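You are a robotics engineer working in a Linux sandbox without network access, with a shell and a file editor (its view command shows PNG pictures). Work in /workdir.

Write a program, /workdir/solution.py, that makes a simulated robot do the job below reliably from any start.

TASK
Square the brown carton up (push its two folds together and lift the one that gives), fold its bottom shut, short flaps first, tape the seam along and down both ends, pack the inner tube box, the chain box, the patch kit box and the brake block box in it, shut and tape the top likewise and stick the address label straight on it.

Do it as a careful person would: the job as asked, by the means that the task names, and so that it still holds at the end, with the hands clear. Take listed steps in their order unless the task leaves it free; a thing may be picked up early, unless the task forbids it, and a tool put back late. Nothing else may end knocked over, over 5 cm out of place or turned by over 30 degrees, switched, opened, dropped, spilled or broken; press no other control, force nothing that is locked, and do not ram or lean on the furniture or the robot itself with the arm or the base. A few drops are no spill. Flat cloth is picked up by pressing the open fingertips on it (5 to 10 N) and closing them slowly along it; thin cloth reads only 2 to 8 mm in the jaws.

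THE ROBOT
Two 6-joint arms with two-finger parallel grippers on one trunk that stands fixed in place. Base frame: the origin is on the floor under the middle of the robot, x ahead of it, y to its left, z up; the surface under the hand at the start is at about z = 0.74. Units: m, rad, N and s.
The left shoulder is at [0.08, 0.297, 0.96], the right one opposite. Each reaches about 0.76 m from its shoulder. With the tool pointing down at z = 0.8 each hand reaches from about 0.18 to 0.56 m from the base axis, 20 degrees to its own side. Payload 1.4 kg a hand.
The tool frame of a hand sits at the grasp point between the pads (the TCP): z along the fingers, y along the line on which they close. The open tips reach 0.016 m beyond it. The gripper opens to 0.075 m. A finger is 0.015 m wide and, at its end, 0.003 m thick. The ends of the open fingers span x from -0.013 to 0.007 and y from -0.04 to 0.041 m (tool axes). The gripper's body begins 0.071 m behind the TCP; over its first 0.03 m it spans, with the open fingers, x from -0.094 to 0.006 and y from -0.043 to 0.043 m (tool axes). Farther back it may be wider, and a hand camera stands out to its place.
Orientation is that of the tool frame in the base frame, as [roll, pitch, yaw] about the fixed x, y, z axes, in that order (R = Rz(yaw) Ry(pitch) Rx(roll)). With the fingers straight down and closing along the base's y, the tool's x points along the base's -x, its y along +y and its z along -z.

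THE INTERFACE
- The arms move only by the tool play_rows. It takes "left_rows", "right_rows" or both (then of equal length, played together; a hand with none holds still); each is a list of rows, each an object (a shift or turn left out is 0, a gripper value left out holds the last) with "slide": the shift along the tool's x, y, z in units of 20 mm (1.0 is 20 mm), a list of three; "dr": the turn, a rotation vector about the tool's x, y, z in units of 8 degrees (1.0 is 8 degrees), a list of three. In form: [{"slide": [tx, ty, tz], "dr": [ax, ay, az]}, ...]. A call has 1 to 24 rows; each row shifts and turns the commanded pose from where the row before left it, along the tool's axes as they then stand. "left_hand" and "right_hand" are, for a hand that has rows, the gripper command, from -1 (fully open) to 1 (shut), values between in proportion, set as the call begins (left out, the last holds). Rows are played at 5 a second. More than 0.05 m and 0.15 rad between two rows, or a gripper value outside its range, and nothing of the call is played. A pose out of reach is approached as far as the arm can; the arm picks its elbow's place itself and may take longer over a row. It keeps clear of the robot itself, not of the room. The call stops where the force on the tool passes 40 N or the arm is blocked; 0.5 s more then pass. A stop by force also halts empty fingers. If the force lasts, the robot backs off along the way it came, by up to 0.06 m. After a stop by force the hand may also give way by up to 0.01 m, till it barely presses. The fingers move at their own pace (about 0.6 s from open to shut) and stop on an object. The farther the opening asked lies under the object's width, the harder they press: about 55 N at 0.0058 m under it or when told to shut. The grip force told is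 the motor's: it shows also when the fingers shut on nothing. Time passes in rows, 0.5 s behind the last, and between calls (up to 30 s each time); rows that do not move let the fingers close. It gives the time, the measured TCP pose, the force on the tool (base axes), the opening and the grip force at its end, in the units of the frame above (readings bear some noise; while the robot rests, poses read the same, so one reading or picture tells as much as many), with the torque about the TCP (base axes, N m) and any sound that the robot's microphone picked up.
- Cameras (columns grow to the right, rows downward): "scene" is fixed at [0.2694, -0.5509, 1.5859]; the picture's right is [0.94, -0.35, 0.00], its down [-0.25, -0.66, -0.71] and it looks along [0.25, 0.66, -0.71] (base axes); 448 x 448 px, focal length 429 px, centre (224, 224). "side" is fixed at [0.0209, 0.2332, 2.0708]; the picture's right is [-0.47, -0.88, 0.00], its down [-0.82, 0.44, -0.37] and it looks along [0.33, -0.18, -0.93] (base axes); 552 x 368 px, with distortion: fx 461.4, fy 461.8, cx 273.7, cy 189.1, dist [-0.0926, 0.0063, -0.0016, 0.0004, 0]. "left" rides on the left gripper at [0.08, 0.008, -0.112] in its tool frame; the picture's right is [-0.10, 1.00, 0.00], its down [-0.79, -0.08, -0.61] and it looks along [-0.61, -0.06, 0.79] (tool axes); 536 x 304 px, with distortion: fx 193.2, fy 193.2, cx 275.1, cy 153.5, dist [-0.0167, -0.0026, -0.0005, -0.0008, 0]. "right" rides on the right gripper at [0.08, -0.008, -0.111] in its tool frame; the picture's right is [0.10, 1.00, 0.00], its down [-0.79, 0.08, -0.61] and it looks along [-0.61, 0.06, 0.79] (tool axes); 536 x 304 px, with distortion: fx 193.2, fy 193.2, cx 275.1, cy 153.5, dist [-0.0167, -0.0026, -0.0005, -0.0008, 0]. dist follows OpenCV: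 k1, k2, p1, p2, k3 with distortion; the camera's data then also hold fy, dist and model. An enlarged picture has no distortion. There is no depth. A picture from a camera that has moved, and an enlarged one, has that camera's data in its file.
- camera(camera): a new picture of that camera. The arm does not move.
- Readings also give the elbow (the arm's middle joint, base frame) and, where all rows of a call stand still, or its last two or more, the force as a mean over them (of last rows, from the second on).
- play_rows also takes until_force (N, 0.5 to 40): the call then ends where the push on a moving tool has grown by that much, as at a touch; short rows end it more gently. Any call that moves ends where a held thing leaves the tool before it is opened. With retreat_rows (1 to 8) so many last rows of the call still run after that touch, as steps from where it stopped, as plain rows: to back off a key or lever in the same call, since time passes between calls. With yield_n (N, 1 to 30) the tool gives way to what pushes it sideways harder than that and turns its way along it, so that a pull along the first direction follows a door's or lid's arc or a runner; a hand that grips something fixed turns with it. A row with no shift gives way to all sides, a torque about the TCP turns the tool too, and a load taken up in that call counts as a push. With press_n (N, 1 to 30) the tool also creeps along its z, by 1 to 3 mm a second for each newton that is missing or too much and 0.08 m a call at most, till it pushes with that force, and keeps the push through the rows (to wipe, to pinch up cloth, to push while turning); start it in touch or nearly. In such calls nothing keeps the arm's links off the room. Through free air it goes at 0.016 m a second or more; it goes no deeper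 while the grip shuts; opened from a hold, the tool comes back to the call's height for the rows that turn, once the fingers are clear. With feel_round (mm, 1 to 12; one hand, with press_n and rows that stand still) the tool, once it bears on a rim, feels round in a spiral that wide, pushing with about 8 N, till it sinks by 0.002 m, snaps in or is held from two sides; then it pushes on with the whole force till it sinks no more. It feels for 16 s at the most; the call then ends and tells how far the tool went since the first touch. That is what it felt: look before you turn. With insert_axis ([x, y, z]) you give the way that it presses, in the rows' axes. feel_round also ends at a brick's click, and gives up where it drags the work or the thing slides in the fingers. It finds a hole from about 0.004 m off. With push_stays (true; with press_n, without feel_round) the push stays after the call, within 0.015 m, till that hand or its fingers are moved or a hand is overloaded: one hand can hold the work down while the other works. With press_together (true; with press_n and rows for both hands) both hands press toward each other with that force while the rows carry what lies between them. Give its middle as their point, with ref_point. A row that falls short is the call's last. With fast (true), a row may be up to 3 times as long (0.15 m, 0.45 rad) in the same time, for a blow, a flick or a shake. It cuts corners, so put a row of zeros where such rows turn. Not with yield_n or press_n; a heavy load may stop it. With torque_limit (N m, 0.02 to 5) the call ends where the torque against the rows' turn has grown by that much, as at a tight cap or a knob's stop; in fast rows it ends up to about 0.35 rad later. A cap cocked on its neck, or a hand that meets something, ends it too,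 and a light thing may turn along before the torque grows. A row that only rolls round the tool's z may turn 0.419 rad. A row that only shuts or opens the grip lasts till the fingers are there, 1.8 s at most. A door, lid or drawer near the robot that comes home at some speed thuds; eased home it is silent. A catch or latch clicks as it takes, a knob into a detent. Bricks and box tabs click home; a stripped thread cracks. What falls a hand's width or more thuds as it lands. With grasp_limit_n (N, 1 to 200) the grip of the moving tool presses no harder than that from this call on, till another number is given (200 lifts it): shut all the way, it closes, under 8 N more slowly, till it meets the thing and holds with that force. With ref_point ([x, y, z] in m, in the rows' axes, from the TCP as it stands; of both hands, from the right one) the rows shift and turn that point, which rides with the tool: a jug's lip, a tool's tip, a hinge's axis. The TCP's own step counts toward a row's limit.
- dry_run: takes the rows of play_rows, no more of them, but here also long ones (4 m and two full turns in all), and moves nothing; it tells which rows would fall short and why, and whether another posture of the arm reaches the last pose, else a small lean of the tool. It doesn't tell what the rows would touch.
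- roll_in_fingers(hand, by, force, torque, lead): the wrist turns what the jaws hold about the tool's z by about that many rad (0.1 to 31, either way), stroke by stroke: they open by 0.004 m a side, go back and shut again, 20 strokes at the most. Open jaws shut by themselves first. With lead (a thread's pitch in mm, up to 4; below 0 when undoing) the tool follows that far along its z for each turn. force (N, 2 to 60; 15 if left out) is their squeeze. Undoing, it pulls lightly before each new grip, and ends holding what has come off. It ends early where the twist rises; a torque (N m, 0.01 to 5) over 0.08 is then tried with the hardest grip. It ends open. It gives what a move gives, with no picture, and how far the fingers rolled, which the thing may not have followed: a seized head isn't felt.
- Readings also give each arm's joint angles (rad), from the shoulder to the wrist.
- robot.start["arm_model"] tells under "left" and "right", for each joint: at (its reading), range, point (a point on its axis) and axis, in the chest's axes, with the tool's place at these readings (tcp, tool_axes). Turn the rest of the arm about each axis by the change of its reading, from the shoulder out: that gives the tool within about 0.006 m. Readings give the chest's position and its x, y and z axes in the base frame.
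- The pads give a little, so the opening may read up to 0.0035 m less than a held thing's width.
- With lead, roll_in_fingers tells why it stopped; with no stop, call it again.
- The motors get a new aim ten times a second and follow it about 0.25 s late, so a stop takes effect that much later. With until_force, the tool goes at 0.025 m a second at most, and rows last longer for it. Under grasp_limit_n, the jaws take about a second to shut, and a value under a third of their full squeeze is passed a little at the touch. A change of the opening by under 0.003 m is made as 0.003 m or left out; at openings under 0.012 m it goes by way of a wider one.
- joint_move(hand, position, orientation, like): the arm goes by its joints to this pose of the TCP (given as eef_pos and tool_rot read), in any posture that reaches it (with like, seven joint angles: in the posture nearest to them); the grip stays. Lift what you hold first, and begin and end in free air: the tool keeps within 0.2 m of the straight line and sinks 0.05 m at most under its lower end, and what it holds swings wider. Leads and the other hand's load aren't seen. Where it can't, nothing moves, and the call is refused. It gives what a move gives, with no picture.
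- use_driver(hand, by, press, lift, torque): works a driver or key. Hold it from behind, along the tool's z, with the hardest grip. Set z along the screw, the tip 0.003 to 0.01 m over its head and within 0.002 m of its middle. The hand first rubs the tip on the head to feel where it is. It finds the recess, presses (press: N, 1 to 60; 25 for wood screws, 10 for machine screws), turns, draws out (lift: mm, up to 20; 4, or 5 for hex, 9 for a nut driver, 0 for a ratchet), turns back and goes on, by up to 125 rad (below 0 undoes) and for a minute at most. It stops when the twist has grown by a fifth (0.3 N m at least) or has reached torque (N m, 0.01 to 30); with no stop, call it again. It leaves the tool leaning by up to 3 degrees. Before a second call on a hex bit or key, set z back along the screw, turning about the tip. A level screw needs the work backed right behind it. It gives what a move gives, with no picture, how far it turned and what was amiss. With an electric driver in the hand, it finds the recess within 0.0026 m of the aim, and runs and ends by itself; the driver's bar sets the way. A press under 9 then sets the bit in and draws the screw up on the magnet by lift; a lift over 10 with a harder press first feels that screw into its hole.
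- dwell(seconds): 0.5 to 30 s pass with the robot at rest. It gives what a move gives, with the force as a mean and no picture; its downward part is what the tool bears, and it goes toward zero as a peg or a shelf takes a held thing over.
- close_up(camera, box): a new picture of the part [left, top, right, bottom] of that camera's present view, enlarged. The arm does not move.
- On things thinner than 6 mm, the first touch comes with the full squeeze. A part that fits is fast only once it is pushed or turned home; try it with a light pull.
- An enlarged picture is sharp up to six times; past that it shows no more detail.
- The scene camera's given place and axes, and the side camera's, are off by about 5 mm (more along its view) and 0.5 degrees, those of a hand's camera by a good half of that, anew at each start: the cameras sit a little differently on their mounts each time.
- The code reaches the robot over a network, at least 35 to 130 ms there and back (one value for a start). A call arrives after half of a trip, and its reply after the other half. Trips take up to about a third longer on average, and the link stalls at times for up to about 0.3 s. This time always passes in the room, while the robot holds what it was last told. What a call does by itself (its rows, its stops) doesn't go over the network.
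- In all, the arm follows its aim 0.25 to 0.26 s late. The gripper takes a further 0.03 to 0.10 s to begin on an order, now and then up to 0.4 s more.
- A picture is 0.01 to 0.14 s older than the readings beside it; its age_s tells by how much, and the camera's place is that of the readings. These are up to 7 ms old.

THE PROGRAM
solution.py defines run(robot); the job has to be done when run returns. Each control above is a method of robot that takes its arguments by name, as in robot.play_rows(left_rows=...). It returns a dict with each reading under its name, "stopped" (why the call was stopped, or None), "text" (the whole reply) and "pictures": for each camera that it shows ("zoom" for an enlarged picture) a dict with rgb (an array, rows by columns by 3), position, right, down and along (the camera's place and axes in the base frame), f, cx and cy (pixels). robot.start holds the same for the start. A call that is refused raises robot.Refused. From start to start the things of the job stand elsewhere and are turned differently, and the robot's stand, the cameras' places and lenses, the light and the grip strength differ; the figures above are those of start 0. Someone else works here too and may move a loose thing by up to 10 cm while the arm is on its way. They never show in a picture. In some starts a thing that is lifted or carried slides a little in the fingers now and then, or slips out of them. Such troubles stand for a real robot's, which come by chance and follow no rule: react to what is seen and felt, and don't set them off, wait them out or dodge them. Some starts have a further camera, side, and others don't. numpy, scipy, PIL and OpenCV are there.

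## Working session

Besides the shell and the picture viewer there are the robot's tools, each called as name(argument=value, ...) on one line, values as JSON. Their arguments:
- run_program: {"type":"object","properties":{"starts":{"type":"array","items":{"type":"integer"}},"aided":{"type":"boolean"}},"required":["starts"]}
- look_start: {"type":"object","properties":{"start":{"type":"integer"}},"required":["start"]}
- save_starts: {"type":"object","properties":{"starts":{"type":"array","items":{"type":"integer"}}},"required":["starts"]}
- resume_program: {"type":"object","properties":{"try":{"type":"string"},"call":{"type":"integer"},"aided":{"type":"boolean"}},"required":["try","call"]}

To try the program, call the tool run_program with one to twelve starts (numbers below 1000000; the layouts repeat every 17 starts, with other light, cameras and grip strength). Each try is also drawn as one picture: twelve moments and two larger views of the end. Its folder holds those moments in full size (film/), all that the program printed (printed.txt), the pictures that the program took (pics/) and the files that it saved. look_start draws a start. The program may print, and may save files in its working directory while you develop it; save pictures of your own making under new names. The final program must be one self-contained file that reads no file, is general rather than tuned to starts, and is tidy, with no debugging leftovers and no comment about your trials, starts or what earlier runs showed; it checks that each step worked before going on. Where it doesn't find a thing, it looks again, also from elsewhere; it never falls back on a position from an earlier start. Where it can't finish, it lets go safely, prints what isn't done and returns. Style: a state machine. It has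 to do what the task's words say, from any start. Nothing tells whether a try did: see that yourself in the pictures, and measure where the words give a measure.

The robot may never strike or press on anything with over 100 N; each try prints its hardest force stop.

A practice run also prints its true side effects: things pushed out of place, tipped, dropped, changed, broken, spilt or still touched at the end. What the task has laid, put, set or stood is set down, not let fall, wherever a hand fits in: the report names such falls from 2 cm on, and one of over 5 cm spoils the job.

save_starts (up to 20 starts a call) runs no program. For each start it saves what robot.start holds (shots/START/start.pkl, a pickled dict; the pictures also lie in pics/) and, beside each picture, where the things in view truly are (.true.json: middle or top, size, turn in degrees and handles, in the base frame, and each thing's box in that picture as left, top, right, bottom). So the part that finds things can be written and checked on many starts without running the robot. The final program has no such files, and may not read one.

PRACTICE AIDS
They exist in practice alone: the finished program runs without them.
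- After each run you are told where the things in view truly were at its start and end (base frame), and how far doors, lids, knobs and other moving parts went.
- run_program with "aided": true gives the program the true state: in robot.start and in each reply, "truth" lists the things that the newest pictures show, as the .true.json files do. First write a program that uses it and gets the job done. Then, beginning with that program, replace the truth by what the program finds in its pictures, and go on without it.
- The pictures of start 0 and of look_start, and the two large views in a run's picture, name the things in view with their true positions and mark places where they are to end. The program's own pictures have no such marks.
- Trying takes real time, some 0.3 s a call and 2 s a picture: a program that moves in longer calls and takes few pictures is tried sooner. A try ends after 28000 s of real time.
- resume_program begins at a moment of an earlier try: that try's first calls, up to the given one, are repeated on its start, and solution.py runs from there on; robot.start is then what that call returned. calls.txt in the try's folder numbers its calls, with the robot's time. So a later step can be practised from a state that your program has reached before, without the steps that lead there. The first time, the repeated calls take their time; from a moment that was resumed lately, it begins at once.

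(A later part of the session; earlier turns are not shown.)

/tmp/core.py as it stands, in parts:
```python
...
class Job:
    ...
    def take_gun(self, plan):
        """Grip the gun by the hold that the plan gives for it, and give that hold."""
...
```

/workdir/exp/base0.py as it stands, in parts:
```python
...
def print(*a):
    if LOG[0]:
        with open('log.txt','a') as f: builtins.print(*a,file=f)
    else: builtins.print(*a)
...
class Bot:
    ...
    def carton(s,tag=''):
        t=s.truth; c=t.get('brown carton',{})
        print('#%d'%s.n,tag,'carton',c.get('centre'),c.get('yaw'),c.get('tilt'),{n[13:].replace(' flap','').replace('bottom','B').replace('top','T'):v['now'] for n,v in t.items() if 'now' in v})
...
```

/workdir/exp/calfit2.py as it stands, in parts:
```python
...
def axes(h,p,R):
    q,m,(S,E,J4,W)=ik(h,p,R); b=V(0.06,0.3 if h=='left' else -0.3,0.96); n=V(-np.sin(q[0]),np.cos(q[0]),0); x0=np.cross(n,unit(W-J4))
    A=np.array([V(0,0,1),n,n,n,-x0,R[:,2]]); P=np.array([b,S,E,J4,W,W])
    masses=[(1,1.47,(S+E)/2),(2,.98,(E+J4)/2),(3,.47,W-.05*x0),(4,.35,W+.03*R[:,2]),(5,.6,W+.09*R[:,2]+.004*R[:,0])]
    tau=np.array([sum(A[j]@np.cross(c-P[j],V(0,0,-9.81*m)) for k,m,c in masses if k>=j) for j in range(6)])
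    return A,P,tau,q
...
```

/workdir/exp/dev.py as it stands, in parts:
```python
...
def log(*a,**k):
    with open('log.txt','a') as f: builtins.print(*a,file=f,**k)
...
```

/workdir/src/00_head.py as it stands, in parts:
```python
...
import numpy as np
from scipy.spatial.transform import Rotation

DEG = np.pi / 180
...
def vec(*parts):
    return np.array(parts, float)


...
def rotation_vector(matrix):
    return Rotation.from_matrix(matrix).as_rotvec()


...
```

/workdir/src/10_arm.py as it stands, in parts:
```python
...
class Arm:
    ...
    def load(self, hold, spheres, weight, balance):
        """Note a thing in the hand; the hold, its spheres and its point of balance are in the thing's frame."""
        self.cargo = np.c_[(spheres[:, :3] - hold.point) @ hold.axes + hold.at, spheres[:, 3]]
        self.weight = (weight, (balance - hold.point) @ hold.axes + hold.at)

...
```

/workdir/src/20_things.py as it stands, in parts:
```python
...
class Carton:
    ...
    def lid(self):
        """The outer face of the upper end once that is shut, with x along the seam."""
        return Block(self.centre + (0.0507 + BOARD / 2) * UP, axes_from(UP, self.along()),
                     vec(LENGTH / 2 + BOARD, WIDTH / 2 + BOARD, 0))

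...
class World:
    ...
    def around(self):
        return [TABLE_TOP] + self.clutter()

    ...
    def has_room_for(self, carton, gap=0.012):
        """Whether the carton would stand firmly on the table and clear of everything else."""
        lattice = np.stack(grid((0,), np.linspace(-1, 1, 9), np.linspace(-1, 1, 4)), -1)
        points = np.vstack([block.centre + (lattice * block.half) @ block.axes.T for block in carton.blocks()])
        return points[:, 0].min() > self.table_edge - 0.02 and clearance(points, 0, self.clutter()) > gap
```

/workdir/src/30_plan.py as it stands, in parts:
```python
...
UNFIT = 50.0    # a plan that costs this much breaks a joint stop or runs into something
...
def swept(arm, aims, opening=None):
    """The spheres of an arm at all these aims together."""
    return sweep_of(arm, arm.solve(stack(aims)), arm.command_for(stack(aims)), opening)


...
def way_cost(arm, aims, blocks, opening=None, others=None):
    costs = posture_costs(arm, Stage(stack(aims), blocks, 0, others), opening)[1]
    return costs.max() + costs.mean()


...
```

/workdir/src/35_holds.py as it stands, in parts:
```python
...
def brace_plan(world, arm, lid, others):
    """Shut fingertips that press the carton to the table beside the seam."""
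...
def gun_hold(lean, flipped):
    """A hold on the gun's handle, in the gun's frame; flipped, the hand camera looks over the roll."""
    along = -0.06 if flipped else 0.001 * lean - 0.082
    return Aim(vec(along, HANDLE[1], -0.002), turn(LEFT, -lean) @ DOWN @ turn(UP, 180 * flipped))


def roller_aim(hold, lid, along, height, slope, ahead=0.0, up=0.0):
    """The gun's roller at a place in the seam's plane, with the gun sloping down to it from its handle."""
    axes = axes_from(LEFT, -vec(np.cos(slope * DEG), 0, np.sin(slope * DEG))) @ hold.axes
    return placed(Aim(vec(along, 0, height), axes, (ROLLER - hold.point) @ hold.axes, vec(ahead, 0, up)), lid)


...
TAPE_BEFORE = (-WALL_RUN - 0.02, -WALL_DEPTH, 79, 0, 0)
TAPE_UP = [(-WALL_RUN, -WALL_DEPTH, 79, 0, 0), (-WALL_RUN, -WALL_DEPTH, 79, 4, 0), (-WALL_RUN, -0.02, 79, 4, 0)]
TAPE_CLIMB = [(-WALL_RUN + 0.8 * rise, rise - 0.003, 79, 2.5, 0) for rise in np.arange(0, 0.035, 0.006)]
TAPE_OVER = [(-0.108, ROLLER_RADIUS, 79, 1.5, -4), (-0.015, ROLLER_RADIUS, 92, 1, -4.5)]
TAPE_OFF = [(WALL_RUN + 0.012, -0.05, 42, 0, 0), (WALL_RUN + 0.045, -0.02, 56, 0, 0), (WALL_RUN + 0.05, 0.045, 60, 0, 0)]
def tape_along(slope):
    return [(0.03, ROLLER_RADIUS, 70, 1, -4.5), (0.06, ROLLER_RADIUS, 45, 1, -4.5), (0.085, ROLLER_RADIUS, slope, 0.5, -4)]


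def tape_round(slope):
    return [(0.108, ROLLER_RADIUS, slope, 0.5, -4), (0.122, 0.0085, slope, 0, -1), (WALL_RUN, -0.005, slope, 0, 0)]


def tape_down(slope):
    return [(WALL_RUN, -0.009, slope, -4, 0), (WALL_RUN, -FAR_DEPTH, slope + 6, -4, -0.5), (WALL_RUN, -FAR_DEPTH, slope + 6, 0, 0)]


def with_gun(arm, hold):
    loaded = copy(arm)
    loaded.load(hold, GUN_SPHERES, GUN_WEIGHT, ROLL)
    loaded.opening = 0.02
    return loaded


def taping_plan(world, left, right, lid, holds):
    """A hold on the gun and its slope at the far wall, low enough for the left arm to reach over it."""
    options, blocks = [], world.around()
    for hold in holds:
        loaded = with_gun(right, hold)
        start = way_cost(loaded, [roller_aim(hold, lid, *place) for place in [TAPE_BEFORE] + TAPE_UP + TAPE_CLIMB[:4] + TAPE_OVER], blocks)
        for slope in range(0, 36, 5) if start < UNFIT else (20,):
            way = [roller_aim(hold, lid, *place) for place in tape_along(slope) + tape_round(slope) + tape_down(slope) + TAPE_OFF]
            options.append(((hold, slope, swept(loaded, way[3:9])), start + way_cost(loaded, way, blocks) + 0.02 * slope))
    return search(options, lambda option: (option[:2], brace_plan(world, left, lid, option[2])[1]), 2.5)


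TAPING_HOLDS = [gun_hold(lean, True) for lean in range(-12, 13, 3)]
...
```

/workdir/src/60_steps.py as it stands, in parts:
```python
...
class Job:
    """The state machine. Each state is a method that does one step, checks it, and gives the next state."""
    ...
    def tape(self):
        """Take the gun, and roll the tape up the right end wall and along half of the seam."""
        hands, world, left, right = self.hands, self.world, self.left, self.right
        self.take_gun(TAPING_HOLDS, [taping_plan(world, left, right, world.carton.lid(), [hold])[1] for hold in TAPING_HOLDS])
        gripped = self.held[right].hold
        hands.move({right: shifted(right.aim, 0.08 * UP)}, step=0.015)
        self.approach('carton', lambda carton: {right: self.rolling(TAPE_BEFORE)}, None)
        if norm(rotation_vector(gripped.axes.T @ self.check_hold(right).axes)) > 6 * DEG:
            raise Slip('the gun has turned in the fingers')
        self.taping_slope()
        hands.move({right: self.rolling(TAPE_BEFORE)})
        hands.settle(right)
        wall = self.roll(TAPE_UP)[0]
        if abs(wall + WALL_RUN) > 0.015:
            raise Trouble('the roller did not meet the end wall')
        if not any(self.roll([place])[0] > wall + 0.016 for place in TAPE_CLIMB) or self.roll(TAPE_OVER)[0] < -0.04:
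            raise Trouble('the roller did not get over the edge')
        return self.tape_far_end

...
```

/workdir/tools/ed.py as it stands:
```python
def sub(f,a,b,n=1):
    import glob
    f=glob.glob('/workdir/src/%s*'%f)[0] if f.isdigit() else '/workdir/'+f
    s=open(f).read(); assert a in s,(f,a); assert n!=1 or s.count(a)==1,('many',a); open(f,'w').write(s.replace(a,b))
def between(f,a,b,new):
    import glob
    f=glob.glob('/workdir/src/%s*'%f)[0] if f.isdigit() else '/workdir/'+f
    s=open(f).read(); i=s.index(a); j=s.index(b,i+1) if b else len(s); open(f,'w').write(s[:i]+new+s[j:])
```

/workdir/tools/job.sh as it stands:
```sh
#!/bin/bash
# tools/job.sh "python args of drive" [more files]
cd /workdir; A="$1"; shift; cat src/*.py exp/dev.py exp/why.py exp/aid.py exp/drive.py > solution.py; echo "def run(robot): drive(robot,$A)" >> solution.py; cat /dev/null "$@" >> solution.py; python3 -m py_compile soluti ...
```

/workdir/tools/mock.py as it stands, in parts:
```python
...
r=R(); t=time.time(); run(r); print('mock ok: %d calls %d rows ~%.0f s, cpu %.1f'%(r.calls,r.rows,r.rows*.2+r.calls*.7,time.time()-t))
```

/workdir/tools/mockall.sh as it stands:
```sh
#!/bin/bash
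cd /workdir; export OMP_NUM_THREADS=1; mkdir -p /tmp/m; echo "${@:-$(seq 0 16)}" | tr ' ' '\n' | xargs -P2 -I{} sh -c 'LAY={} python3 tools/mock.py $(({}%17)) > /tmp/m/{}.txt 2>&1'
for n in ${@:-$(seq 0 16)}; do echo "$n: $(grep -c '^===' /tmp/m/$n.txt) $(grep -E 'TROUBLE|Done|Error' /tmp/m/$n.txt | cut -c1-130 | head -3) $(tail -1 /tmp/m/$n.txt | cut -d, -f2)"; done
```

```bash
cd /workdir; cat tools/mock.py | tail -32; cat exp/why.py; python3 -c "
import json;print(json.load(open('exp/layouts.json'))['15'])"; cat src/10_arm.py
```

```text
import solution as S
from solution import *
import __main__
arg=sys.argv[1]
if arg.isdigit(): st=pickle.load(open('/workdir/shots/%s/start.pkl'%arg,'rb'))
else:
    d=load_state(os.path.abspath(arg)); st=d['last'] if 'last' in d else d['H'].reply
os.chdir('/tmp'); open('log.txt','w')
class R:
    class Refused(Exception): pass
    def __init__(s):
        s.start=s.last=dict(st); s.rows=0; s.calls=0
        s.pose={h:(np.array(st[h+'_eef_pos']),Rotation.from_euler('xyz',st[h+'_tool_rot']).as_matrix()) for h in('left','right')}
        if not arg.isdigit():
            if 'sent' in d: s.pose=dict(d['sent'])
            else: s.pose={a.name:a.chain(a.sent)[:2] for a in d['H'].arms}
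    def play_rows(s,**k):
        r=dict(s.last); r['stopped']=None; r['text']=''; s.calls+=1; s.rows+=max(len(k.get(h+'_rows',[])) for h in s.pose)
        for h in s.pose:
            p,A=s.pose[h]
            for w in k.get(h+'_rows',[]):
                assert norm(vec(*w['slide']))*.02<=.05 and norm(vec(*w['dr']))*8*DEG<=.15,w
                p=p+A@vec(*w['slide'])*.02; A=A@rotation(vec(*w['dr'])*8*DEG)
            s.pose[h]=p,A; r[h+'_eef_pos']=p; r[h+'_tool_rot']=Rotation.from_matrix(A).as_euler('xyz')
            if h+'_hand' in k: r[h+'_gripper_width']=(1-k[h+'_hand'])/2*.075
        s.last=r; return r
    def dwell(s,**k): return s.last
    camera=joint_move=dwell
    def close_up(s,**k): return {**s.last,"pictures":{"zoom":st["pictures"]["scene"]}}
for n in('look','zoom','save'): setattr(Dev,n,lambda *a,**k:None)
S.log=print; S.MOCK=True
r=R(); t=time.time(); run(r); print('mock ok: %d calls %d rows ~%.0f s, cpu %.1f'%(r.calls,r.rows,r.rows*.2+r.calls*.7,time.time()-t))


_choose=choose; _way_cost=way_cost; WHY=[]
def explain(arm,stages,aims,opening,cost):
    o=[]
    for i,(s,a) in enumerate(zip(stages,aims)):
        q=arm.solve(a); c=arm.command_for(a); sp=arm.spheres(q,opening)
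        if joint_slack(c)<.03: o.append('%d:joints%s'%(i,(c/DEG).round().astype(int)))
        tl=arm.spheres(c,opening)[0]-arm.shift; O=s.others
        for k,P,B,o2 in [(b.centre.round(2),sp[0],[b],None) for b in s.blocks]+[('trunk*',tl,TRUNK,None)]+([('arm',sp[0],[],(O.true,O.radii+.01)),('arm*',tl,[],(O.told,O.radii+.015))] if O else []):
            g=clearance(P[:,None],sp[1][:,None],B,o2)
            if g.min()<0: o.append('%d:%s sph%d/%d %.0fmm'%(i,k,g.argmin(),len(g),1e3*g.min()))
    WHY.append('%s %s %.0f of %d: %s'%(__import__('sys')._getframe(2).f_code.co_name,arm.name,cost,len(stages),'; '.join(o[:6])))
def choose(arm,stages,opening=None,rigid=False):
    aims,cost=_choose(arm,stages,opening,rigid)
    if cost>=UNFIT: explain(arm,stages,aims,opening,cost)
    return aims,cost
def way_cost(arm,aims,blocks,opening=None,others=None):
    cost=_way_cost(arm,aims,blocks,opening,others)
    if cost>=UNFIT and (len(WHY)<3 or MOCK): explain(arm,[Stage(a,blocks,0,others) for a in aims],aims,opening,cost)
    return cost
{'carton': [0.507, -0.09, -90], 'boxes': [[0.452, 0.116, 168.0], [0.586, 0.09, 106.0], [0.56, 0.218, -93.0], [0.494, 0.295, 16.0]], 'label': [0.675, 0.14, -90.0], 'edge': 0.32, 'sign': [0.771, 0.771, -0.21], 'gun': [0.567, -0.49, 5]}
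# ---------------------------------------------------------------- arm geometry

LOWER = vec(-2.58, -1.536, 0.035, -1.536, -1.536, -2.059)
UPPER = vec(2.58, 2.059, 3.054, 1.536, 1.536, 2.059)
UPPER_ARM, FOREARM, ELBOW_SET, WRIST_LINK = 0.264, 0.2523, 0.2402, 0.0741
WRIST_TO_TCP = vec(0.044, 0, 0.1662)
STIFFNESS = vec(250, 200, 200, 10, 11, 10)           # of the servos, N m / rad
FRICTION = vec(1.2, 2.0, 2.0, 0.3, 0.2, 0.2)         # N m
SAG = vec(0, 0.0004, 0.0014, 0.006, 0.006, 0)        # give that the motors cannot read, rad / N m
LEAD = vec(0.1, 0.25, 0.2, 0.9, 0.7, 0.7) * DEG      # command ahead of a moving joint, for friction
LEVERS = vec(0.4, 0.4, 0.4, 0.2, 0.2, 0.1)           # about how far each joint moves the hand, m / rad
OPEN = 0.075
TIP = vec(0, 0, 0.016)
TIP_CORNERS = np.array([[x, y, 0.016] for x in (0.006, -0.010) for y in (-0.003, 0.003)])

# Spheres (x, y, z, radius) that fill the hand, in tool axes; a finger's y counts from its pad.
FINGER_SPHERES = np.array([
    [0.002, 0.004, -0.004, 0.005], [-0.022, 0.003, -0.004, 0.005],
    [-0.002, 0.009, -0.024, 0.010], [-0.025, 0.008, -0.024, 0.009], [-0.043, 0.004, -0.024, 0.006],
    [-0.006, 0.013, -0.044, 0.014], [-0.035, 0.013, -0.044, 0.014], [-0.063, 0.005, -0.044, 0.007],
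    [-0.010, 0.018, -0.060, 0.018], [-0.040, 0.018, -0.060, 0.018], [-0.080, 0.008, -0.062, 0.012]])
HAND_SPHERES = np.array(
    [[x, y, -0.086, 0.019] for x in (-0.078, -0.044, -0.01) for y in (-0.026, 0.026)]
    + [[x, 0, -0.116, 0.009] for x in np.linspace(-0.002, 0.064, 7)]
    + [[-0.044, 0, -0.12, 0.033], [-0.044, 0, -0.16, 0.033], [0.086, 0, -0.12, 0.019]])
LINK_RADII = vec(0.032, 0.036, 0.05, 0.038, 0.044, 0.044, 0.044, 0.044, 0.046, 0.035, 0.035)

Chain = namedtuple('Chain', 'position axes joint_axes joint_points')
Aim = namedtuple('Aim', 'point axes at force', defaults=(ZERO, ZERO))
Aim.__doc__ = 'The tool point `at` is to lie at `point`, and push there with `force`.'


class Arm:
    """One arm: its kinematics, how its readings are off, and what it was last told."""

    def __init__(self, name):
        self.name = name
        self.side = 1 if name == 'left' else -1
        self.base = vec(0.06, 0.3 * self.side, 0.96)
        self.offset = np.zeros(6)       # true joint angles less their readings
        self.shift = np.zeros(3)        # true place of the arm less its nominal one
        self.opening = OPEN
        self.cargo = np.zeros((0, 4))   # spheres of what the hand carries, in tool axes
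        self.weight = (0.0, ZERO)       # its weight and centre
        self.read = self.sent = self.wanted = self.aim = None
        self.lead = np.zeros(6)
        self.trim = np.zeros(6)

    def chain(self, q):
        """Forward kinematics of the nominal arm, for any stack of joint vectors."""
        q = np.moveaxis(q, -1, 0)[..., None]
        out = np.cos(q[0]) * AHEAD + np.sin(q[0]) * LEFT
        across = np.cross(UP, out)

        def ray(angle):
            return out * np.sin(angle) + UP * np.cos(angle)

        shoulder = self.base + 0.02 * out
        elbow = shoulder + UPPER_ARM * ray(q[1])
        cuff = elbow + FOREARM * ray(q[1] + q[2] - ELBOW_SET)
        link = ray(q[1] + q[2] + q[3])
        wrist = cuff + WRIST_LINK * link
        under = np.cross(across, link)
        z = link * np.cos(q[4]) + across * np.sin(q[4])
        x = under * np.cos(q[5]) + np.cross(z, under) * np.sin(q[5])
        axes = np.stack([x, np.cross(z, x), z], -1)
        return Chain(wrist + axes @ WRIST_TO_TCP, axes,
                     np.stack([UP + 0 * out, across, across, across, -under, z], -2),
                     np.stack([self.base + 0 * out, shoulder, elbow, cuff, wrist, wrist], -2))

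    def joints(self, position, axes):
        """Inverse kinematics of the nominal arm; out of reach, the elbow comes out straight."""
        reach = position - axes @ WRIST_TO_TCP - self.base
        out = unit(reach * vec(1, 1, 0))
        across = np.cross(UP, out)
        x, z = axes[..., 0], axes[..., 2]
        pitch = (np.arctan2(dot(z, out), z[..., 2]) + 0.5) % (2 * np.pi) - 0.5
        link = out * np.sin(pitch)[..., None] + UP * np.cos(pitch)[..., None]
        under = np.cross(across, link)
        cuff = reach - WRIST_LINK * link
        far, high = dot(cuff, out) - 0.02, cuff[..., 2]
        bend = np.arccos(np.clip(
            (far ** 2 + high ** 2 - UPPER_ARM ** 2 - FOREARM ** 2) / (2 * UPPER_ARM * FOREARM), -1, 1))
        shoulder = np.arctan2(far, high) - np.arctan2(FOREARM * np.sin(bend), UPPER_ARM + FOREARM * np.cos(bend))
        return np.stack([np.arctan2(out[..., 1], out[..., 0]), shoulder, bend + ELBOW_SET,
                         pitch - shoulder - bend - ELBOW_SET, np.arcsin(np.clip(dot(z, across), -1, 1)),
                         np.arctan2(dot(np.cross(under, x), z), dot(under, x))], -1)

    def weight_torque(self, q):
        """The torque of the arm's own weight on each joint."""
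        chain = self.chain(q)
        _, shoulder, elbow, cuff, wrist, _ = np.moveaxis(chain.joint_points, -2, 0)
        z = chain.axes[..., 2]
        centres = np.stack([shoulder, (shoulder + elbow) / 2, (elbow + cuff) / 2,
                            wrist + 0.05 * chain.joint_axes[..., 4, :], wrist + 0.03 * z, wrist + 0.09 * z], -2)
        beyond = np.triu(np.ones((6, 6))) * vec(0, 1.47, 0.98, 0.47, 0.35, 0.6) * 9.81
        moment = beyond @ centres - beyond.sum(1)[:, None] * chain.joint_points
        return dot(chain.joint_axes, np.cross(UP, moment))

    def true_joints(self, reading):
        return reading + self.offset + SAG * self.weight_torque(reading)

    def reading_for(self, q):
        return q - self.offset - SAG * self.weight_torque(q)

    def solve(self, aim):
        return self.joints(aim.point - dot(aim.axes, aim.at[..., None, :]) - self.shift, aim.axes)

    def aim_of(self, q, at=ZERO):
        chain = self.chain(q)
        return Aim(chain.position + self.shift + chain.axes @ at, chain.axes, at)

    def raised(self):
        """The aim at which the hand is up and out of the way."""
        return self.aim_of(vec(0, -25, 80, 80, 0, 0) * DEG)

    def measured(self, at=ZERO):
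        """Where a tool point truly is now."""
        return self.aim_of(self.true_joints(self.read), at)

    def levers(self, q, at):
        """Rows: how a tool point moves with each joint; also the torque of a push there."""
        chain = self.chain(q)
        point = chain.position + dot(chain.axes, at[..., None, :])
        return np.cross(chain.joint_axes, point[..., None, :] - chain.joint_points)

    def load_torque(self, q):
        return self.levers(q, self.weight[1]) @ (self.weight[0] * UP)

    def command_for(self, aim):
        """The joint command under which the servos hold this aim, its push and the load."""
        q = self.solve(aim)
        torque = dot(self.levers(q, aim.at), aim.force[..., None, :]) + self.load_torque(q)
        return self.reading_for(q) + torque * (1 / STIFFNESS + SAG)

    def push(self, at=TIP):
        """The force with which a tool point pushes, from how far the joints trail their command."""
        q = self.true_joints(self.read)
        torque = STIFFNESS * (self.sent - self.read) - self.load_torque(q)
        return np.linalg.lstsq(self.levers(q, at) / FRICTION[:, None], torque / FRICTION, rcond=None)[0]

    def load(self, hold, spheres, weight, balance):
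        """Note a thing in the hand; the hold, its spheres and its point of balance are in the thing's frame."""
        self.cargo = np.c_[(spheres[:, :3] - hold.point) @ hold.axes + hold.at, spheres[:, 3]]
        self.weight = (weight, (balance - hold.point) @ hold.axes + hold.at)

    def unload(self):
        self.cargo, self.weight = np.zeros((0, 4)), (0.0, ZERO)

    def spheres(self, q, opening=None):
        """Centres and radii of spheres that fill the arm, the hand and its cargo."""
        gap = vec(0, (self.opening if opening is None else opening) / 2, 0, 0)
        hand = np.vstack([FINGER_SPHERES + gap, (FINGER_SPHERES + gap) * vec(1, -1, 1, 1), HAND_SPHERES, self.cargo])
        chain = self.chain(q)
        _, shoulder, elbow, cuff, wrist, _ = np.moveaxis(chain.joint_points, -2, 0)
        motor = chain.joint_axes[..., 4, :]
        knuckle = elbow + 0.09 * np.cross(unit(cuff - elbow), chain.joint_axes[..., 1, :])
        links = [wrist + 0.03 * motor, wrist + 0.067 * motor, (wrist + cuff) / 2 + 0.037 * motor]
        links += [cuff + (knuckle - cuff) * part for part in (0, 0.2, 0.4, 0.6, 0.8)]
        links += [elbow + (shoulder - elbow) * part for part in (0, 0.3, 0.6)]
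        centres = chain.position[..., None, :] + hand[:, :3] @ np.swapaxes(chain.axes, -1, -2)
        return np.concatenate([centres, np.stack(links, -2)], -2) + self.shift, np.r_[hand[:, 3], LINK_RADII]


def joint_slack(command):
    """How far a joint command stays from the nearest stop or from a straight elbow."""
    return np.minimum(np.minimum(command - LOWER, UPPER - command).min(-1), command[..., 2] - ELBOW_SET - 0.2)
```

```bash
cd /workdir; cat > /tmp/dbg.py <<'EOF'
_fs=fold_spot
def fold_spot(world,arms,carton,creep=0.0):
    WHY.clear(); r=_fs(world,arms,carton,creep)
    if carton.centre[0]<.46 and r[0] is not None: log(carton.centre,round(r[1],1),r[0],*[w[:130] for w in WHY[4:6]])
    return r
EOF
tools/job.sh "None,troubles=0" /tmp/dbg.py; tools/mockall.sh 15; awk '!s[$0]++' /tmp/m/15.txt | cut -c1-330 | head -24
```

```text
15: 4 TROUBLE no posture serves to reach the folds #22 ['open_up:2084', 'slide_flat:2032', 'best_of:594']  cpu 5.6
=== #0 survey t=0 cpu=0 
=== #2 lay_gun_ready t=0 cpu=0 0.507 -0.170 0.746 u90 z0.00 th2 
=== #22 open_up t=0 cpu=1 0.507 -0.170 0.746 u90 z0.00 th2 
[ 0.447 -0.23   0.746] 68.0 0.015 cost left 69 of 4: 3:[0.45 0.12 0.76] sph23/49 -21mm
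[ 0.447 -0.26   0.746] 64.8 0.03 cost right 78 of 4: 0:[ 0.5  -0.56  0.77] sph20/49 -8mm; 0:[ 0.5  -0.56  0.77] sph20/49 -9mm; 1:[ 0.5  -0.56  0.77] sph20/49 -5mm; cost right 64 of 4: 0:[ 0.5  -0.56  0.77] sph20/49 -2mm
[ 0.447 -0.29   0.746] 79.1 0.03 cost right 79 of 4: 0:[ 0.5  -0.56  0.77] sph20/49 -7mm; 0:[ 0.5  -0.56  0.77] sph18/49 -7mm; 0:[ 0.5  -0.56  0.77] sph20/49 -9mm;
PRINT open_up: no posture serves to reach the folds
TROUBLE no posture serves to reach the folds #22 ['open_up:2084', 'slide_flat:2032', 'best_of:594']

=== end #22
mock ok: 22 calls 96 rows ~35 s, cpu 5.6
```

```bash
cd /workdir/tools; python3 - <<'EOF'
from ed import *
sub('20',"return points[:, 0].min() > self.table_edge - 0.02 and","return carton.centre[0] > self.table_edge + 0.075 and")
EOF
cd ..; cat > /tmp/dbg.py <<'EOF'
def _ts(s):
    W,l,r=s.world,s.left,s.right; lid=W.carton.lid(); h=s.held[r].hold
    log('hold',h.point,rotation_vector(TAPING_HOLDS[4].axes.T@h.axes)/DEG,(r.offset/DEG).round(1))
    for lean in range(-20,21,4):
        hold=gun_hold(lean,True); loaded=with_gun(r,hold); blocks=W.around(); o=[]
        start = way_cost(loaded, [roller_aim(hold, lid, *place) for place in [TAPE_BEFORE] + TAPE_UP + TAPE_CLIMB[:4] + TAPE_OVER], blocks)
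        for slope in range(-10,41,5):
            way = [roller_aim(hold, lid, *place) for place in tape_along(slope) + tape_round(slope) + tape_down(slope) + TAPE_OFF]
            o.append('%3.0f/%3.0f'%(way_cost(loaded, way, blocks),brace_plan(W,l,lid,swept(loaded,way[3:9]))[1]))
        log('%3d %3.0f'%(lean,start),*o)
    raise SystemExit
Job.taping_slope=_ts
EOF
tools/job.sh "None,troubles=0" /tmp/dbg.py; tools/mockall.sh 3 14; tail -12 /tmp/m/3.txt;  tail -12 /tmp/m/14.txt
```

```text
3: 9   20   0 275/  1 252/  1 234/  1 140/ 79 128/ 81 120/ 84 114/ 87 109/ 90 106/ 91 104/ 95 103/105
14: 9   20   0 305/  2 276/  2 167/  1 145/ 78 130/ 80 120/ 80 113/ 86 109/ 88 106/ 92 105/ 98 104/100
hold [-0.065 -0.016  0.002] [  0.295 -10.285   1.2  ] [-1.6 -0.1 -0.5 10.   0.4 -1.1]
-20   1  60/  1  60/  1  60/  1  60/ 78  60/ 78  60/ 79  60/ 79  60/ 81  60/ 82  64/ 83  69/ 84
-16   0   1/  1   1/  1   1/  2   1/ 78   1/ 78   1/ 78   1/ 81   1/ 84   1/ 86   1/ 85   1/ 88
-12   0   1/  0   0/  1   0/ 77   0/ 77   0/ 78   0/ 79   0/ 81   0/ 84   0/ 87   0/ 88   0/ 91
 -8   0   1/  0   0/  1   0/  1   0/ 77   0/ 78   0/ 80   0/ 82   0/ 85   0/ 88   0/ 89   0/ 93
 -4   0   1/  0   0/  1   0/  2   0/ 77   0/ 78   0/ 80   0/ 82   0/ 85   0/ 89   0/ 90   0/ 95
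  0   0   1/  0   1/  1   1/  1   1/ 77   1/ 78   1/ 80   1/ 82   1/ 85   1/ 89   1/ 91   0/ 96
  4   0  71/  0   2/  0   1/  1   1/  2   1/ 78   1/ 80   1/ 82   1/ 86   1/ 91   1/ 96   1/100
  8   0 167/  0 160/  0 141/  1  76/  1  76/ 78  76/ 80  76/ 81  67/ 86  63/ 92  59/ 97  59/105
 12   0 217/  1 191/  0 171/  0  99/  1  94/ 78  99/ 81  99/ 83  99/ 86  94/ 88  85/ 96  85/103
 16   0 308/  1 268/  1 228/  2 122/ 81 108/ 82 102/ 83  99/ 86  99/ 90  99/ 92  99/ 98  99/103
 20   0 275/  1 252/  1 234/  1 140/ 79 128/ 81 120/ 84 114/ 87 109/ 90 106/ 91 104/ 95 103/105
hold [-0.065 -0.016  0.002] [  0.351 -13.254   1.177] [ 0.   0.3  0.6 -2.6  4.2 -2.6]
-20  57   0/  0   0/  0   0/  0   0/  0   0/  1   0/  1   0/  1   0/  1   0/ 77   0/ 79   0/ 82
-16   0 121/  0   1/  0   0/  0   0/  0   0/  0   0/  1   0/  1   0/  2   0/ 78   0/ 80   0/ 82
-12   0 157/  0 150/  0 145/  0  60/  0   1/  0   0/  0   0/  1   0/  2   0/ 78   0/ 81   0/ 83
 -8   0 162/  0 159/  0 148/  0 138/  0  76/  0  65/  0   1/  1   0/  2   0/ 79   0/ 83   0/ 86
 -4   0 167/  1 164/  1 152/  1 142/  1  82/  1  76/  1  68/  1  56/  1   0/ 80   0/ 84   0/ 86
  0   0 176/  1 168/  1 156/  1 142/  1  82/  1  81/  1  81/  1  68/ 77  67/ 80   1/ 84   1/ 88
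  4   0 180/  1 177/  1 161/  1 150/  1  90/  1  90/  1  86/  3  86/ 77  77/ 80  72/ 84  67/ 90
  8   0 190/  1 185/  1 169/  1 100/  1  99/  1  99/  2  99/ 79  99/ 83  99/ 84  95/ 87  86/ 93
 12   0 192/  1 186/  1 159/  1  99/  1  99/ 78  99/ 83  99/ 84  99/ 87  99/ 88  99/ 92  99/ 97
 16   0 304/  2 325/  2 215/ 79 111/ 83 104/ 85 104/ 86 104/ 85 104/ 89 104/ 91 104/ 95 104/102
 20   0 305/  2 276/  2 167/  1 145/ 78 130/ 80 120/ 80 113/ 86 109/ 88 106/ 92 105/ 98 104/100
```

```bash
cd /workdir/tools; head -30 ../src/00_head.py; python3 - <<'EOF'
from ed import *
sub('35',"for slope in range(0, 36, 5) if","for slope in range(-10, 36, 5) if")
sub('35',"+ 0.02 * slope))","+ 0.02 * abs(slope)))")
sub('60',"""        self.take_gun(TAPING_HOLDS, [taping_plan(world, left, right, world.carton.lid(), [hold])[1] for hold in TAPING_HOLDS])
""","""        costs = vec(*[taping_plan(world, left, right, world.carton.lid(), [hold])[1] for hold in TAPING_HOLDS])
        self.take_gun(TAPING_HOLDS, costs + 0.1 * np.minimum(maximum_filter1d(costs, 3), UNFIT))    # the hold may come out askew
""")
sub('00',"from scipy.spatial","from scipy.ndimage import maximum_filter1d\nfrom scipy.spatial")
EOF
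cd ..; tools/job.sh "None,troubles=0"; tools/mockall.sh 3 15; tools/job.sh "None,troubles=14"
```

```text
"""Squares up, folds, tapes, packs and labels a carton with two soft-jointed arms.

The file has five layers: arm geometry, models of the things on the table, posture
planning and motion, vision, and the state machine that does the job.
"""
from collections import Counter, namedtuple
from contextlib import suppress
from copy import copy
from functools import lru_cache
from itertools import cycle

import cv2
import numpy as np
from scipy.spatial.transform import Rotation

DEG = np.pi / 180
TABLE = 0.74
AHEAD, LEFT, UP = np.eye(3)
ZERO = np.zeros(3)
DOWN = np.diag([-1.0, 1.0, -1.0])


class Trouble(Exception):
    """A step did not work out; the state machine decides what to do next."""


class Slip(Trouble):
    """A held thing has slid in the fingers, or out of them."""


3: 32 PRINT Done.  cpu 49.0
15: 33 PRINT Done.  cpu 42.3
```

run_program(starts=[104,105,106,107], aided=true)

```text
start 104: the program ran to its end; ended at 27 s after 2 calls; force stops 0; side effects: none; picture: runs/104_start104/film.png
truly, at the start (base frame, m): brown carton middle [0.331, 0.069, 0.742], turned -80.0 degrees; inner tube box middle [0.252, 0.461, 0.761], turned 144.0 degrees; brown carton inside top [0.287, 0.061, 0.823], turned -80.0 degrees; chain box middle [0.337, 0.337, 0.755], turned 15.0 degrees; patch kit box middle [0.362, 0.244, 0.752], turned -83.0 degrees; brake block box middle [0.231, 0.276, 0.755], turned -29.0 degrees; address label middle [0.513, 0.328, 0.815], turned -89.0 degrees; brown carton front bottom flap middle [0.241, 0.052, 0.742], turned to 0.0 degrees (shut 90.0, open 0.0); brown carton back bottom flap middle [0.269, -0.105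, 0.751], turned to 0.0 degrees (shut 90.0, open 0.0); brown carton left bottom flap middle [0.239, 0.082, 0.748], turned to 0.0 degrees (shut 90.0, open 0.0); brown carton back wall middle [0.359, -0.089, 0.751], turned to 178.0 degrees (shut 90.0, open 0.0); brown carton left wall middle [0.325, 0.098, 0.748], turned to 2.0 degrees (shut 90.0, open 0.0); brown carton right bottom flap middle [0.279, -0.134, 0.745], turned to -0.0 degrees (shut 90.0, open 0.0); brown carton right wall middle [0.365, -0.119, 0.745], turned to 2.0 degrees (shut 90.0, open 0.0); brown carton front top flap middle [0.42, 0.085, 0.742], turned to 0.0 degrees (shut 90.0, open 0.0); brown carton left top flap middle [0.411, 0.114, 0.748], turned to 0.0 degrees (shut 90.0, open 0.0)
truly, at the end (base frame, m): brown carton middle [0.331, 0.069, 0.742], turned -80.0 degrees; inner tube box middle [0.252, 0.461, 0.761], turned 144.0 degrees; brown carton inside top [0.287, 0.061, 0.823], turned -80.0 degrees; chain box middle [0.337, 0.337, 0.755], turned 15.0 degrees; patch kit box middle [0.362, 0.244, 0.752], turned -83.0 degrees; brake block box middle [0.231, 0.276, 0.755], turned -29.0 degrees; address label middle [0.513, 0.328, 0.815], turned -89.0 degrees; red tape gun middle [0.378, -0.333, 0.769], turned 0.0 degrees
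truly, parts that move: brown carton front bottom flap turns from 90 (shut) to 0 (open) degrees: 0 at the start, 0 to 0 on the way, 0 at the end; brown carton back bottom flap turns from 90 (shut) to 0 (open) degrees: 0 at the start, 0 to 0 on the way, 0 at the end; brown carton left bottom flap turns from 90 (shut) to 0 (open) degrees: 0 at the start, 0 to 0 on the way, 0 at the end; brown carton back wall turns from 90 (shut) to 0 (open) degrees: 178 at the start, 178 to 178 on the way, 178 at the end; brown carton left wall turns from 90 (shut) to 0 (open) degrees: 2 at the start, 2 to 2 on the way, 2 at the end; brown carton right bottom flap turns from 90 (shut) to 0 (open) degrees: -0 at the start, -0 to -0 on the way, -0 at the end; brown carton right wall turns from 90 (shut) to 0 (open) degrees: 2 at the start, 2 to 2 on the way, 2 at the end; brown carton front top flap turns from 90 (shut) to 0 (open) degrees: 0 at the start, 0 to 0 on the way, 0 at the end
survey: the left arm has no free way
survey: the left arm has no free way
survey: the left arm has no free way
survey: the left arm has no free way
survey: the left arm has no free way
survey: the left arm has no free way
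survey: the left arm has no free way
survey: the left arm has no free way
survey: the left arm has no free way
Not done: shutting and taping the bottom, shutting and taping the top, packing the inner tube box, packing the chain box, packing the patch kit box, p

start 105: the program ran to its end; ended at 2257 s after 1218 calls; force stops 1, the hardest at 40 N; side effects: none; picture: runs/104_start105/film.png
truly, at the start (base frame, m): inner tube box middle [0.461, 0.283, 0.761], turned -176.0 degrees; brown carton inside top [0.405, -0.09, 0.823], turned -90.0 degrees; chain box middle [0.363, 0.169, 0.755], turned -29.0 degrees; patch kit box middle [0.5, 0.062, 0.752], turned 15.0 degrees; brake block box middle [0.51, 0.15, 0.755], turned -72.0 degrees; address label middle [0.625, 0.14, 0.815], turned -90.0 degrees; brown carton left bottom flap middle [0.363, -0.06, 0.748], turned to 0.0 degrees (shut 90.0, open 0.0); brown carton front bottom flap middle [0.359, -0.09, 0.742], turned to 0.0 degrees (shut 90.0, open 0.0); brown carton back bottom flap middle [0.359, -0.25, 0.751], turned to 0.0 degrees (shut 90.0, open 0.0); brown carton left wall middle [0.45, -0.06, 0.748], turned to 2.0 degrees (shut 90.0, open 0.0); brown carton right bottom flap middle [0.362, -0.28, 0.745], turned to -0.0 degrees (shut 90.0, open 0.0); brown carton back wall middle [0.45, -0.25, 0.751], turned to 178.0 degrees (shut 90.0, open 0.0); brown carton right wall middle [0.45, -0.28, 0.745], turned to 2.0 degrees (shut 90.0, open 0.0); brown carton left top flap middle [0.537, -0.06, 0.748], turned to 0.0 degrees (shut 90.0, open 0.0); brown carton front top flap middle [0.541, -0.09, 0.742], turned to 0.0 degrees (shut 90.0, open 0.0); brown carton back top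 flap middle [0.541, -0.25, 0.751], turned to 0.0 degrees (shut 90.0, open 0.0)
truly, at the end (base frame, m): brown carton middle [0.484, -0.114, 0.792], turned -95.0 degrees; inner tube box middle [0.4, -0.15, 0.768], turned 86.0 degrees; brown carton inside top [0.403, -0.107, 0.748], turned -95.0 degrees; chain box middle [0.41, -0.049, 0.762], turned 86.0 degrees; patch kit box middle [0.395, -0.162, 0.801], turned -94.0 degrees; brake block box middle [0.405, -0.054, 0.792], turned 86.0 degrees; address label middle [0.364, -0.005, 0.844], turned 54.0 degrees; brown carton right top flap middle [0.397, -0.178, 0.839], turned to 90.0 degrees (shut 90.0, open 0.0); brown carton back top flap middle [0.362, -0.104, 0.843], turned to 90.3 degrees (shut 90.0, open 0.0); brown carton right wall middle [0.393, -0.218, 0.792], turned to 89.8 degrees (shut 90.0, open 0.0); brown carton front top flap middle [0.444, -0.11, 0.843], turned to 90.2 degrees (shut 90.0, open 0.0); brown carton back wall middle [0.321, -0.1, 0.792], turned to 90.2 degrees (shut 90.0, open 0.0); brown carton left top flap middle [0.409, -0.036, 0.839], turned to 90.0 degrees (shut 90.0, open 0.0)
truly, parts that move: brown carton left bottom flap turns from 90 (shut) to 0 (open) degrees: 0 at the start, 0 to 114.2 on the way, 89.7 at the end; brown carton front bottom flap turns from 90 (shut) to 0 (open) degrees: 0 at the start, 0 to 90.3 on the way, 90 at the end; brown carton back bottom flap turns from 90 (shut) to 0 (open) degrees: 0 at the start, -0.3 to 90.3 on the way, 90 at the end; brown carton left wall turns from 90 (shut) to 0 (open) degrees: 2 at the start, 2 to 135 on the way, 89.8 at the end; brown carton right bottom flap turns from 90 (shut) to 0 (open) degrees: -0 at the start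, -0 to 109.4 on the way, 89.7 at the end; brown carton back wall turns from 90 (shut) to 0 (open) degrees: 178 at the start, 45 to 178 on the way, 90.2 at the end; brown carton right wall turns from 90 (shut) to 0 (open) degrees: 2 at the start, 2 to 135 on the way, 89.8 at the end; brown carton left top flap turns from 90 (shut) to 0 (open) degrees: 0 at the start, 0 to 111.7 on the way, 90 at the end
fold_short_flaps: no posture serves to fold a flap
fold_short_flaps: no posture serves to fold a flap
pack: a move was cut short: stopped in row 10 (left hand): the arm was blocked (forearm on something outside); the commanded pose is now the measured 
take_label: a move was cut short: stopped in row 2 (left hand): the force on the tool passed its limit at 40 N (the readings are from after the stop);
take_label: the label is not to be seen
take_label: the label is not to be seen
take_label: the label is not to be seen
take_label: the label is not to be seen
take_label: the label is not to be seen
take_label: the label is not to be seen
take_label: the label is not to be seen
take_label: the label is not to be seen
Not done: sticking the label on

start 106: the program ran to its end; ended at 2328 s after 1217 calls; force stops 1, the hardest at 40 N; side effects: none; picture: runs/104_start106/film.png
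truly, at the start (base frame, m): brown carton middle [0.39, -0.052, 0.742], turned -80.0 degrees; inner tube box middle [0.29, 0.131, 0.761], turned 22.0 degrees; brown carton inside top [0.346, -0.06, 0.824], turned -80.0 degrees; chain box middle [0.621, 0.273, 0.755], turned 168.0 degrees; patch kit box middle [0.411, 0.269, 0.752], turned 179.0 degrees; brake block box middle [0.377, 0.363, 0.755], turned -77.0 degrees; address label middle [0.612, 0.159, 0.815], turned -88.0 degrees; brown carton left bottom flap middle [0.298, -0.038, 0.748], turned to 0.0 degrees (shut 90.0, open 0.0); brown carton front bottom flap middle [0.3, -0.069, 0.742], turned to 0.0 degrees (shut 90.0, open 0.0); brown carton left wall middle [0.385, -0.023, 0.748], turned to 2.0 degrees (shut 90.0, open 0.0); brown carton left top flap middle [0.471, -0.007, 0.748], turned to 0.0 degrees (shut 90.0, open 0.0); brown carton back bottom flap middle [0.329, -0.226, 0.751], turned to 0.0 degrees (shut 90.0, open 0.0); brown carton front top flap middle [0.48, -0.036, 0.742], turned to 0.0 degrees (shut 90.0, open 0.0); brown carton back wall middle [0.418, -0.21, 0.751], turned to 178.0 degrees (shut 90.0, open 0.0); brown carton back top flap middle [0.508, -0.193, 0.751], turned to 0.0 degrees (shut 90.0, open 0.0); label feeder middle [0.638, 0.159, 0.777], turned -88.0 degrees
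truly, at the end (base frame, m): brown carton middle [0.499, -0.081, 0.792], turned -90.0 degrees; inner tube box middle [0.412, -0.125, 0.768], turned -90.0 degrees; chain box middle [0.415, -0.024, 0.762], turned -91.0 degrees; brake block box middle [0.412, -0.033, 0.792], turned 90.0 degrees; address label middle [0.612, 0.159, 0.815], turned -88.0 degrees; brown carton right top flap middle [0.415, -0.154, 0.839], turned to 90.0 degrees (shut 90.0, open 0.0); brown carton right wall middle [0.416, -0.195, 0.792], turned to 88.5 degrees (shut 90.0, open 0.0); brown carton back top flap middle [0.376, -0.084, 0.843], turned to 90.2 degrees (shut 90.0, open 0.0); brown carton front top flap middle [0.458, -0.081, 0.843], turned to 90.2 degrees (shut 90.0, open 0.0); brown carton right bottom flap middle [0.415, -0.154, 0.745], turned to 89.7 degrees (shut 90.0, open 0.0); brown carton back wall middle [0.335, -0.084, 0.792], turned to 91.5 degrees (shut 90.0, open 0.0); brown carton back bottom flap middle [0.376, -0.084, 0.742], turned to 90.0 degrees (shut 90.0, open 0.0); brown carton front bottom flap middle [0.458, -0.081, 0.742], turned to 90.0 degrees (shut 90.0, open 0.0); brown carton left top flap middle [0.418, -0.011, 0.839], turned to 90.0 degrees (shut 90.0, open 0.0); brown carton left bottom flap middle [0.418, -0.011, 0.745], turned to 89.7 degrees (shut 90.0, open 0.0); brown carton left wall middle [0.417, 0.029, 0.792], turned to 88.5 degrees (shut 90.0, open 0.0)
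truly, parts that move: brown carton left bottom flap turns from 90 (shut) to 0 (open) degrees: 0 at the start, 0 to 117.2 on the way, 89.7 at the end; brown carton front bottom flap turns from 90 (shut) to 0 (open) degrees: 0 at the start, -1 to 90.3 on the way, 90 at the end; brown carton left wall turns from 90 (shut) to 0 (open) degrees: 2 at the start, 2 to 135 on the way, 88.5 at the end; brown carton left top flap turns from 90 (shut) to 0 (open) degrees: 0 at the start, 0 to 109 on the way, 90 at the end; brown carton back bottom flap turns from 90 (shut) to 0 (open) degrees: 0 at the start, -0.7 to 90.3 on the way, 90 at the end; brown carton front top flap turns from 90 (shut) to 0 (open) degrees: 0 at the start, -0.5 to 90.3 on the way, 90.2 at the end; brown carton back wall turns from 90 (shut) to 0 (open) degrees: 178 at the start, 45 to 178 on the way, 91.5 at the end; brown carton back top flap turns from 90 (shut) to 0 (open) degrees: 0 at the start, -0.5 to 90.3 on the way, 90.2 at the end
check_tape: the tape does not hold the flaps
fold_long_flaps: the jaws missed a flap
fold_long_flaps: the jaws missed a flap
fold_long_flaps: the jaws missed a flap
check_tape: the tape does not hold the flaps
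fold_long_flaps: the jaws missed a flap
fold_long_flaps: the jaws missed a flap
pack: no posture serves to pack the patch kit box
tape_far_end: the roller did not get down the end wall
take_stock: a move was cut short: stopped in row 1 (right hand): the force on the tool passed its limit at 40 N (the readings are from after the stop)
fold_long_flaps: the jaws missed a flap
fold_long_flaps: the jaws missed a flap
fold_long_flaps: the jaws missed a flap
fold_long_flaps: no posture serves to bend a flap
fold_long_flaps: the jaws missed a flap

start 107: the program ran to its end; ended at 1075 s after 505 calls; force stops 0; side effects: none; picture: runs/104_start107/film.png
truly, at the start (base frame, m): brown carton middle [0.415, -0.051, 0.742], turned -88.0 degrees; inner tube box middle [0.331, 0.156, 0.761], turned -46.0 degrees; brown carton inside top [0.371, -0.052, 0.823], turned -88.0 degrees; chain box middle [0.324, 0.282, 0.755], turned 25.0 degrees; patch kit box middle [0.446, 0.122, 0.752], turned -42.0 degrees; brake block box middle [0.469, 0.213, 0.755], turned -114.0 degrees; address label middle [0.585, 0.239, 0.815], turned -120.0 degrees; brown carton left bottom flap middle [0.327, -0.024, 0.748], turned to 0.0 degrees (shut 90.0, open 0.0); brown carton front bottom flap middle [0.324, -0.054, 0.742], turned to 0.0 degrees (shut 90.0, open 0.0); brown carton left wall middle [0.414, -0.021, 0.748], turned to 2.0 degrees (shut 90.0, open 0.0); brown carton back bottom flap middle [0.33, -0.214, 0.751], turned to 0.0 degrees (shut 90.0, open 0.0); brown carton right bottom flap middle [0.335, -0.244, 0.745], turned to -0.0 degrees (shut 90.0, open 0.0); brown carton back wall middle [0.422, -0.21, 0.751], turned to 178.0 degrees (shut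 90.0, open 0.0); brown carton left top flap middle [0.501, -0.017, 0.748], turned to 0.0 degrees (shut 90.0, open 0.0); brown carton front top flap middle [0.507, -0.047, 0.742], turned to 0.0 degrees (shut 90.0, open 0.0); brown carton right wall middle [0.423, -0.241, 0.745], turned to 2.0 degrees (shut 90.0, open 0.0)
truly, at the end (base frame, m): brown carton middle [0.332, -0.159, 0.742], turned -93.0 degrees; inner tube box middle [0.331, 0.156, 0.761], turned -46.0 degrees; brown carton inside top [0.287, -0.157, 0.823], turned -93.0 degrees; chain box middle [0.324, 0.282, 0.755], turned 25.0 degrees; patch kit box middle [0.446, 0.122, 0.752], turned -42.0 degrees; brake block box middle [0.469, 0.213, 0.755], turned -114.0 degrees; address label middle [0.585, 0.239, 0.815], turned -120.0 degrees; brown carton back bottom flap middle [0.239, -0.183, 0.903], turned to 0.0 degrees (shut 90.0, open 0.0); brown carton back wall middle [0.33, -0.187, 0.903], turned to 100.4 degrees (shut 90.0, open 0.0); brown carton back top flap middle [0.421, -0.192, 0.903], turned to 0.0 degrees (shut 90.0, open 0.0); brown carton right bottom flap middle [0.238, -0.28, 0.822], turned to -0.0 degrees (shut 90.0, open 0.0); brown carton right wall middle [0.325, -0.285, 0.822], turned to 79.6 degrees (shut 90.0, open 0.0); brown carton right top flap middle [0.413, -0.289, 0.822], turned to -0.0 degrees (shut 90.0, open 0.0); brown carton left bottom flap middle [0.249, -0.057, 0.823], turned to 0.0 degrees (shut 90.0, open 0.0); brown carton left wall middle [0.336, -0.061, 0.823], turned to 79.6 degrees (shut 90.0, open 0.0)
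truly, parts that move: brown carton left bottom flap turns from 90 (shut) to 0 (open) degrees: 0 at the start, 0 to 0 on the way, 0 at the end; brown carton front bottom flap turns from 90 (shut) to 0 (open) degrees: 0 at the start, 0 to 0 on the way, 0 at the end; brown carton left wall turns from 90 (shut) to 0 (open) degrees: 2 at the start, 2 to 135 on the way, 79.6 at the end; brown carton back bottom flap turns from 90 (shut) to 0 (open) degrees: 0 at the start, 0 to 0 on the way, 0 at the end; brown carton right bottom flap turns from 90 (shut) to 0 (open) degrees: -0 at the start, -0 to -0 on the way, -0 at the end; brown carton back wall turns from 90 (shut) to 0 (open) degrees: 178 at the start, 45 to 178 on the way, 100.4 at the end; brown carton left top flap turns from 90 (shut) to 0 (open) degrees: 0 at the start, 0 to 0 on the way, 0 at the end; brown carton front top flap turns from 90 (shut) to 0 (open) degrees: 0 at the start, 0 to 0 on the way, 0 at the end
stand_up: no posture serves to work on the carton
stand_up: no posture serves to work on the carton
stand_up: no posture serves to work on the carton
stand_up: no posture serves to work on the carton
stand_up: no posture serves to work on the carton
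stand_up: no posture serves to work on the carton
stand_up: no posture serves to work on the carton
stand_up: no posture serves to work on the carton
stand_up: no posture serves to work on the carton
Not done: shutting and taping the bottom, shutting and taping the top, packing the inner tube box, packing the chain box, packing the patch kit box, p
```

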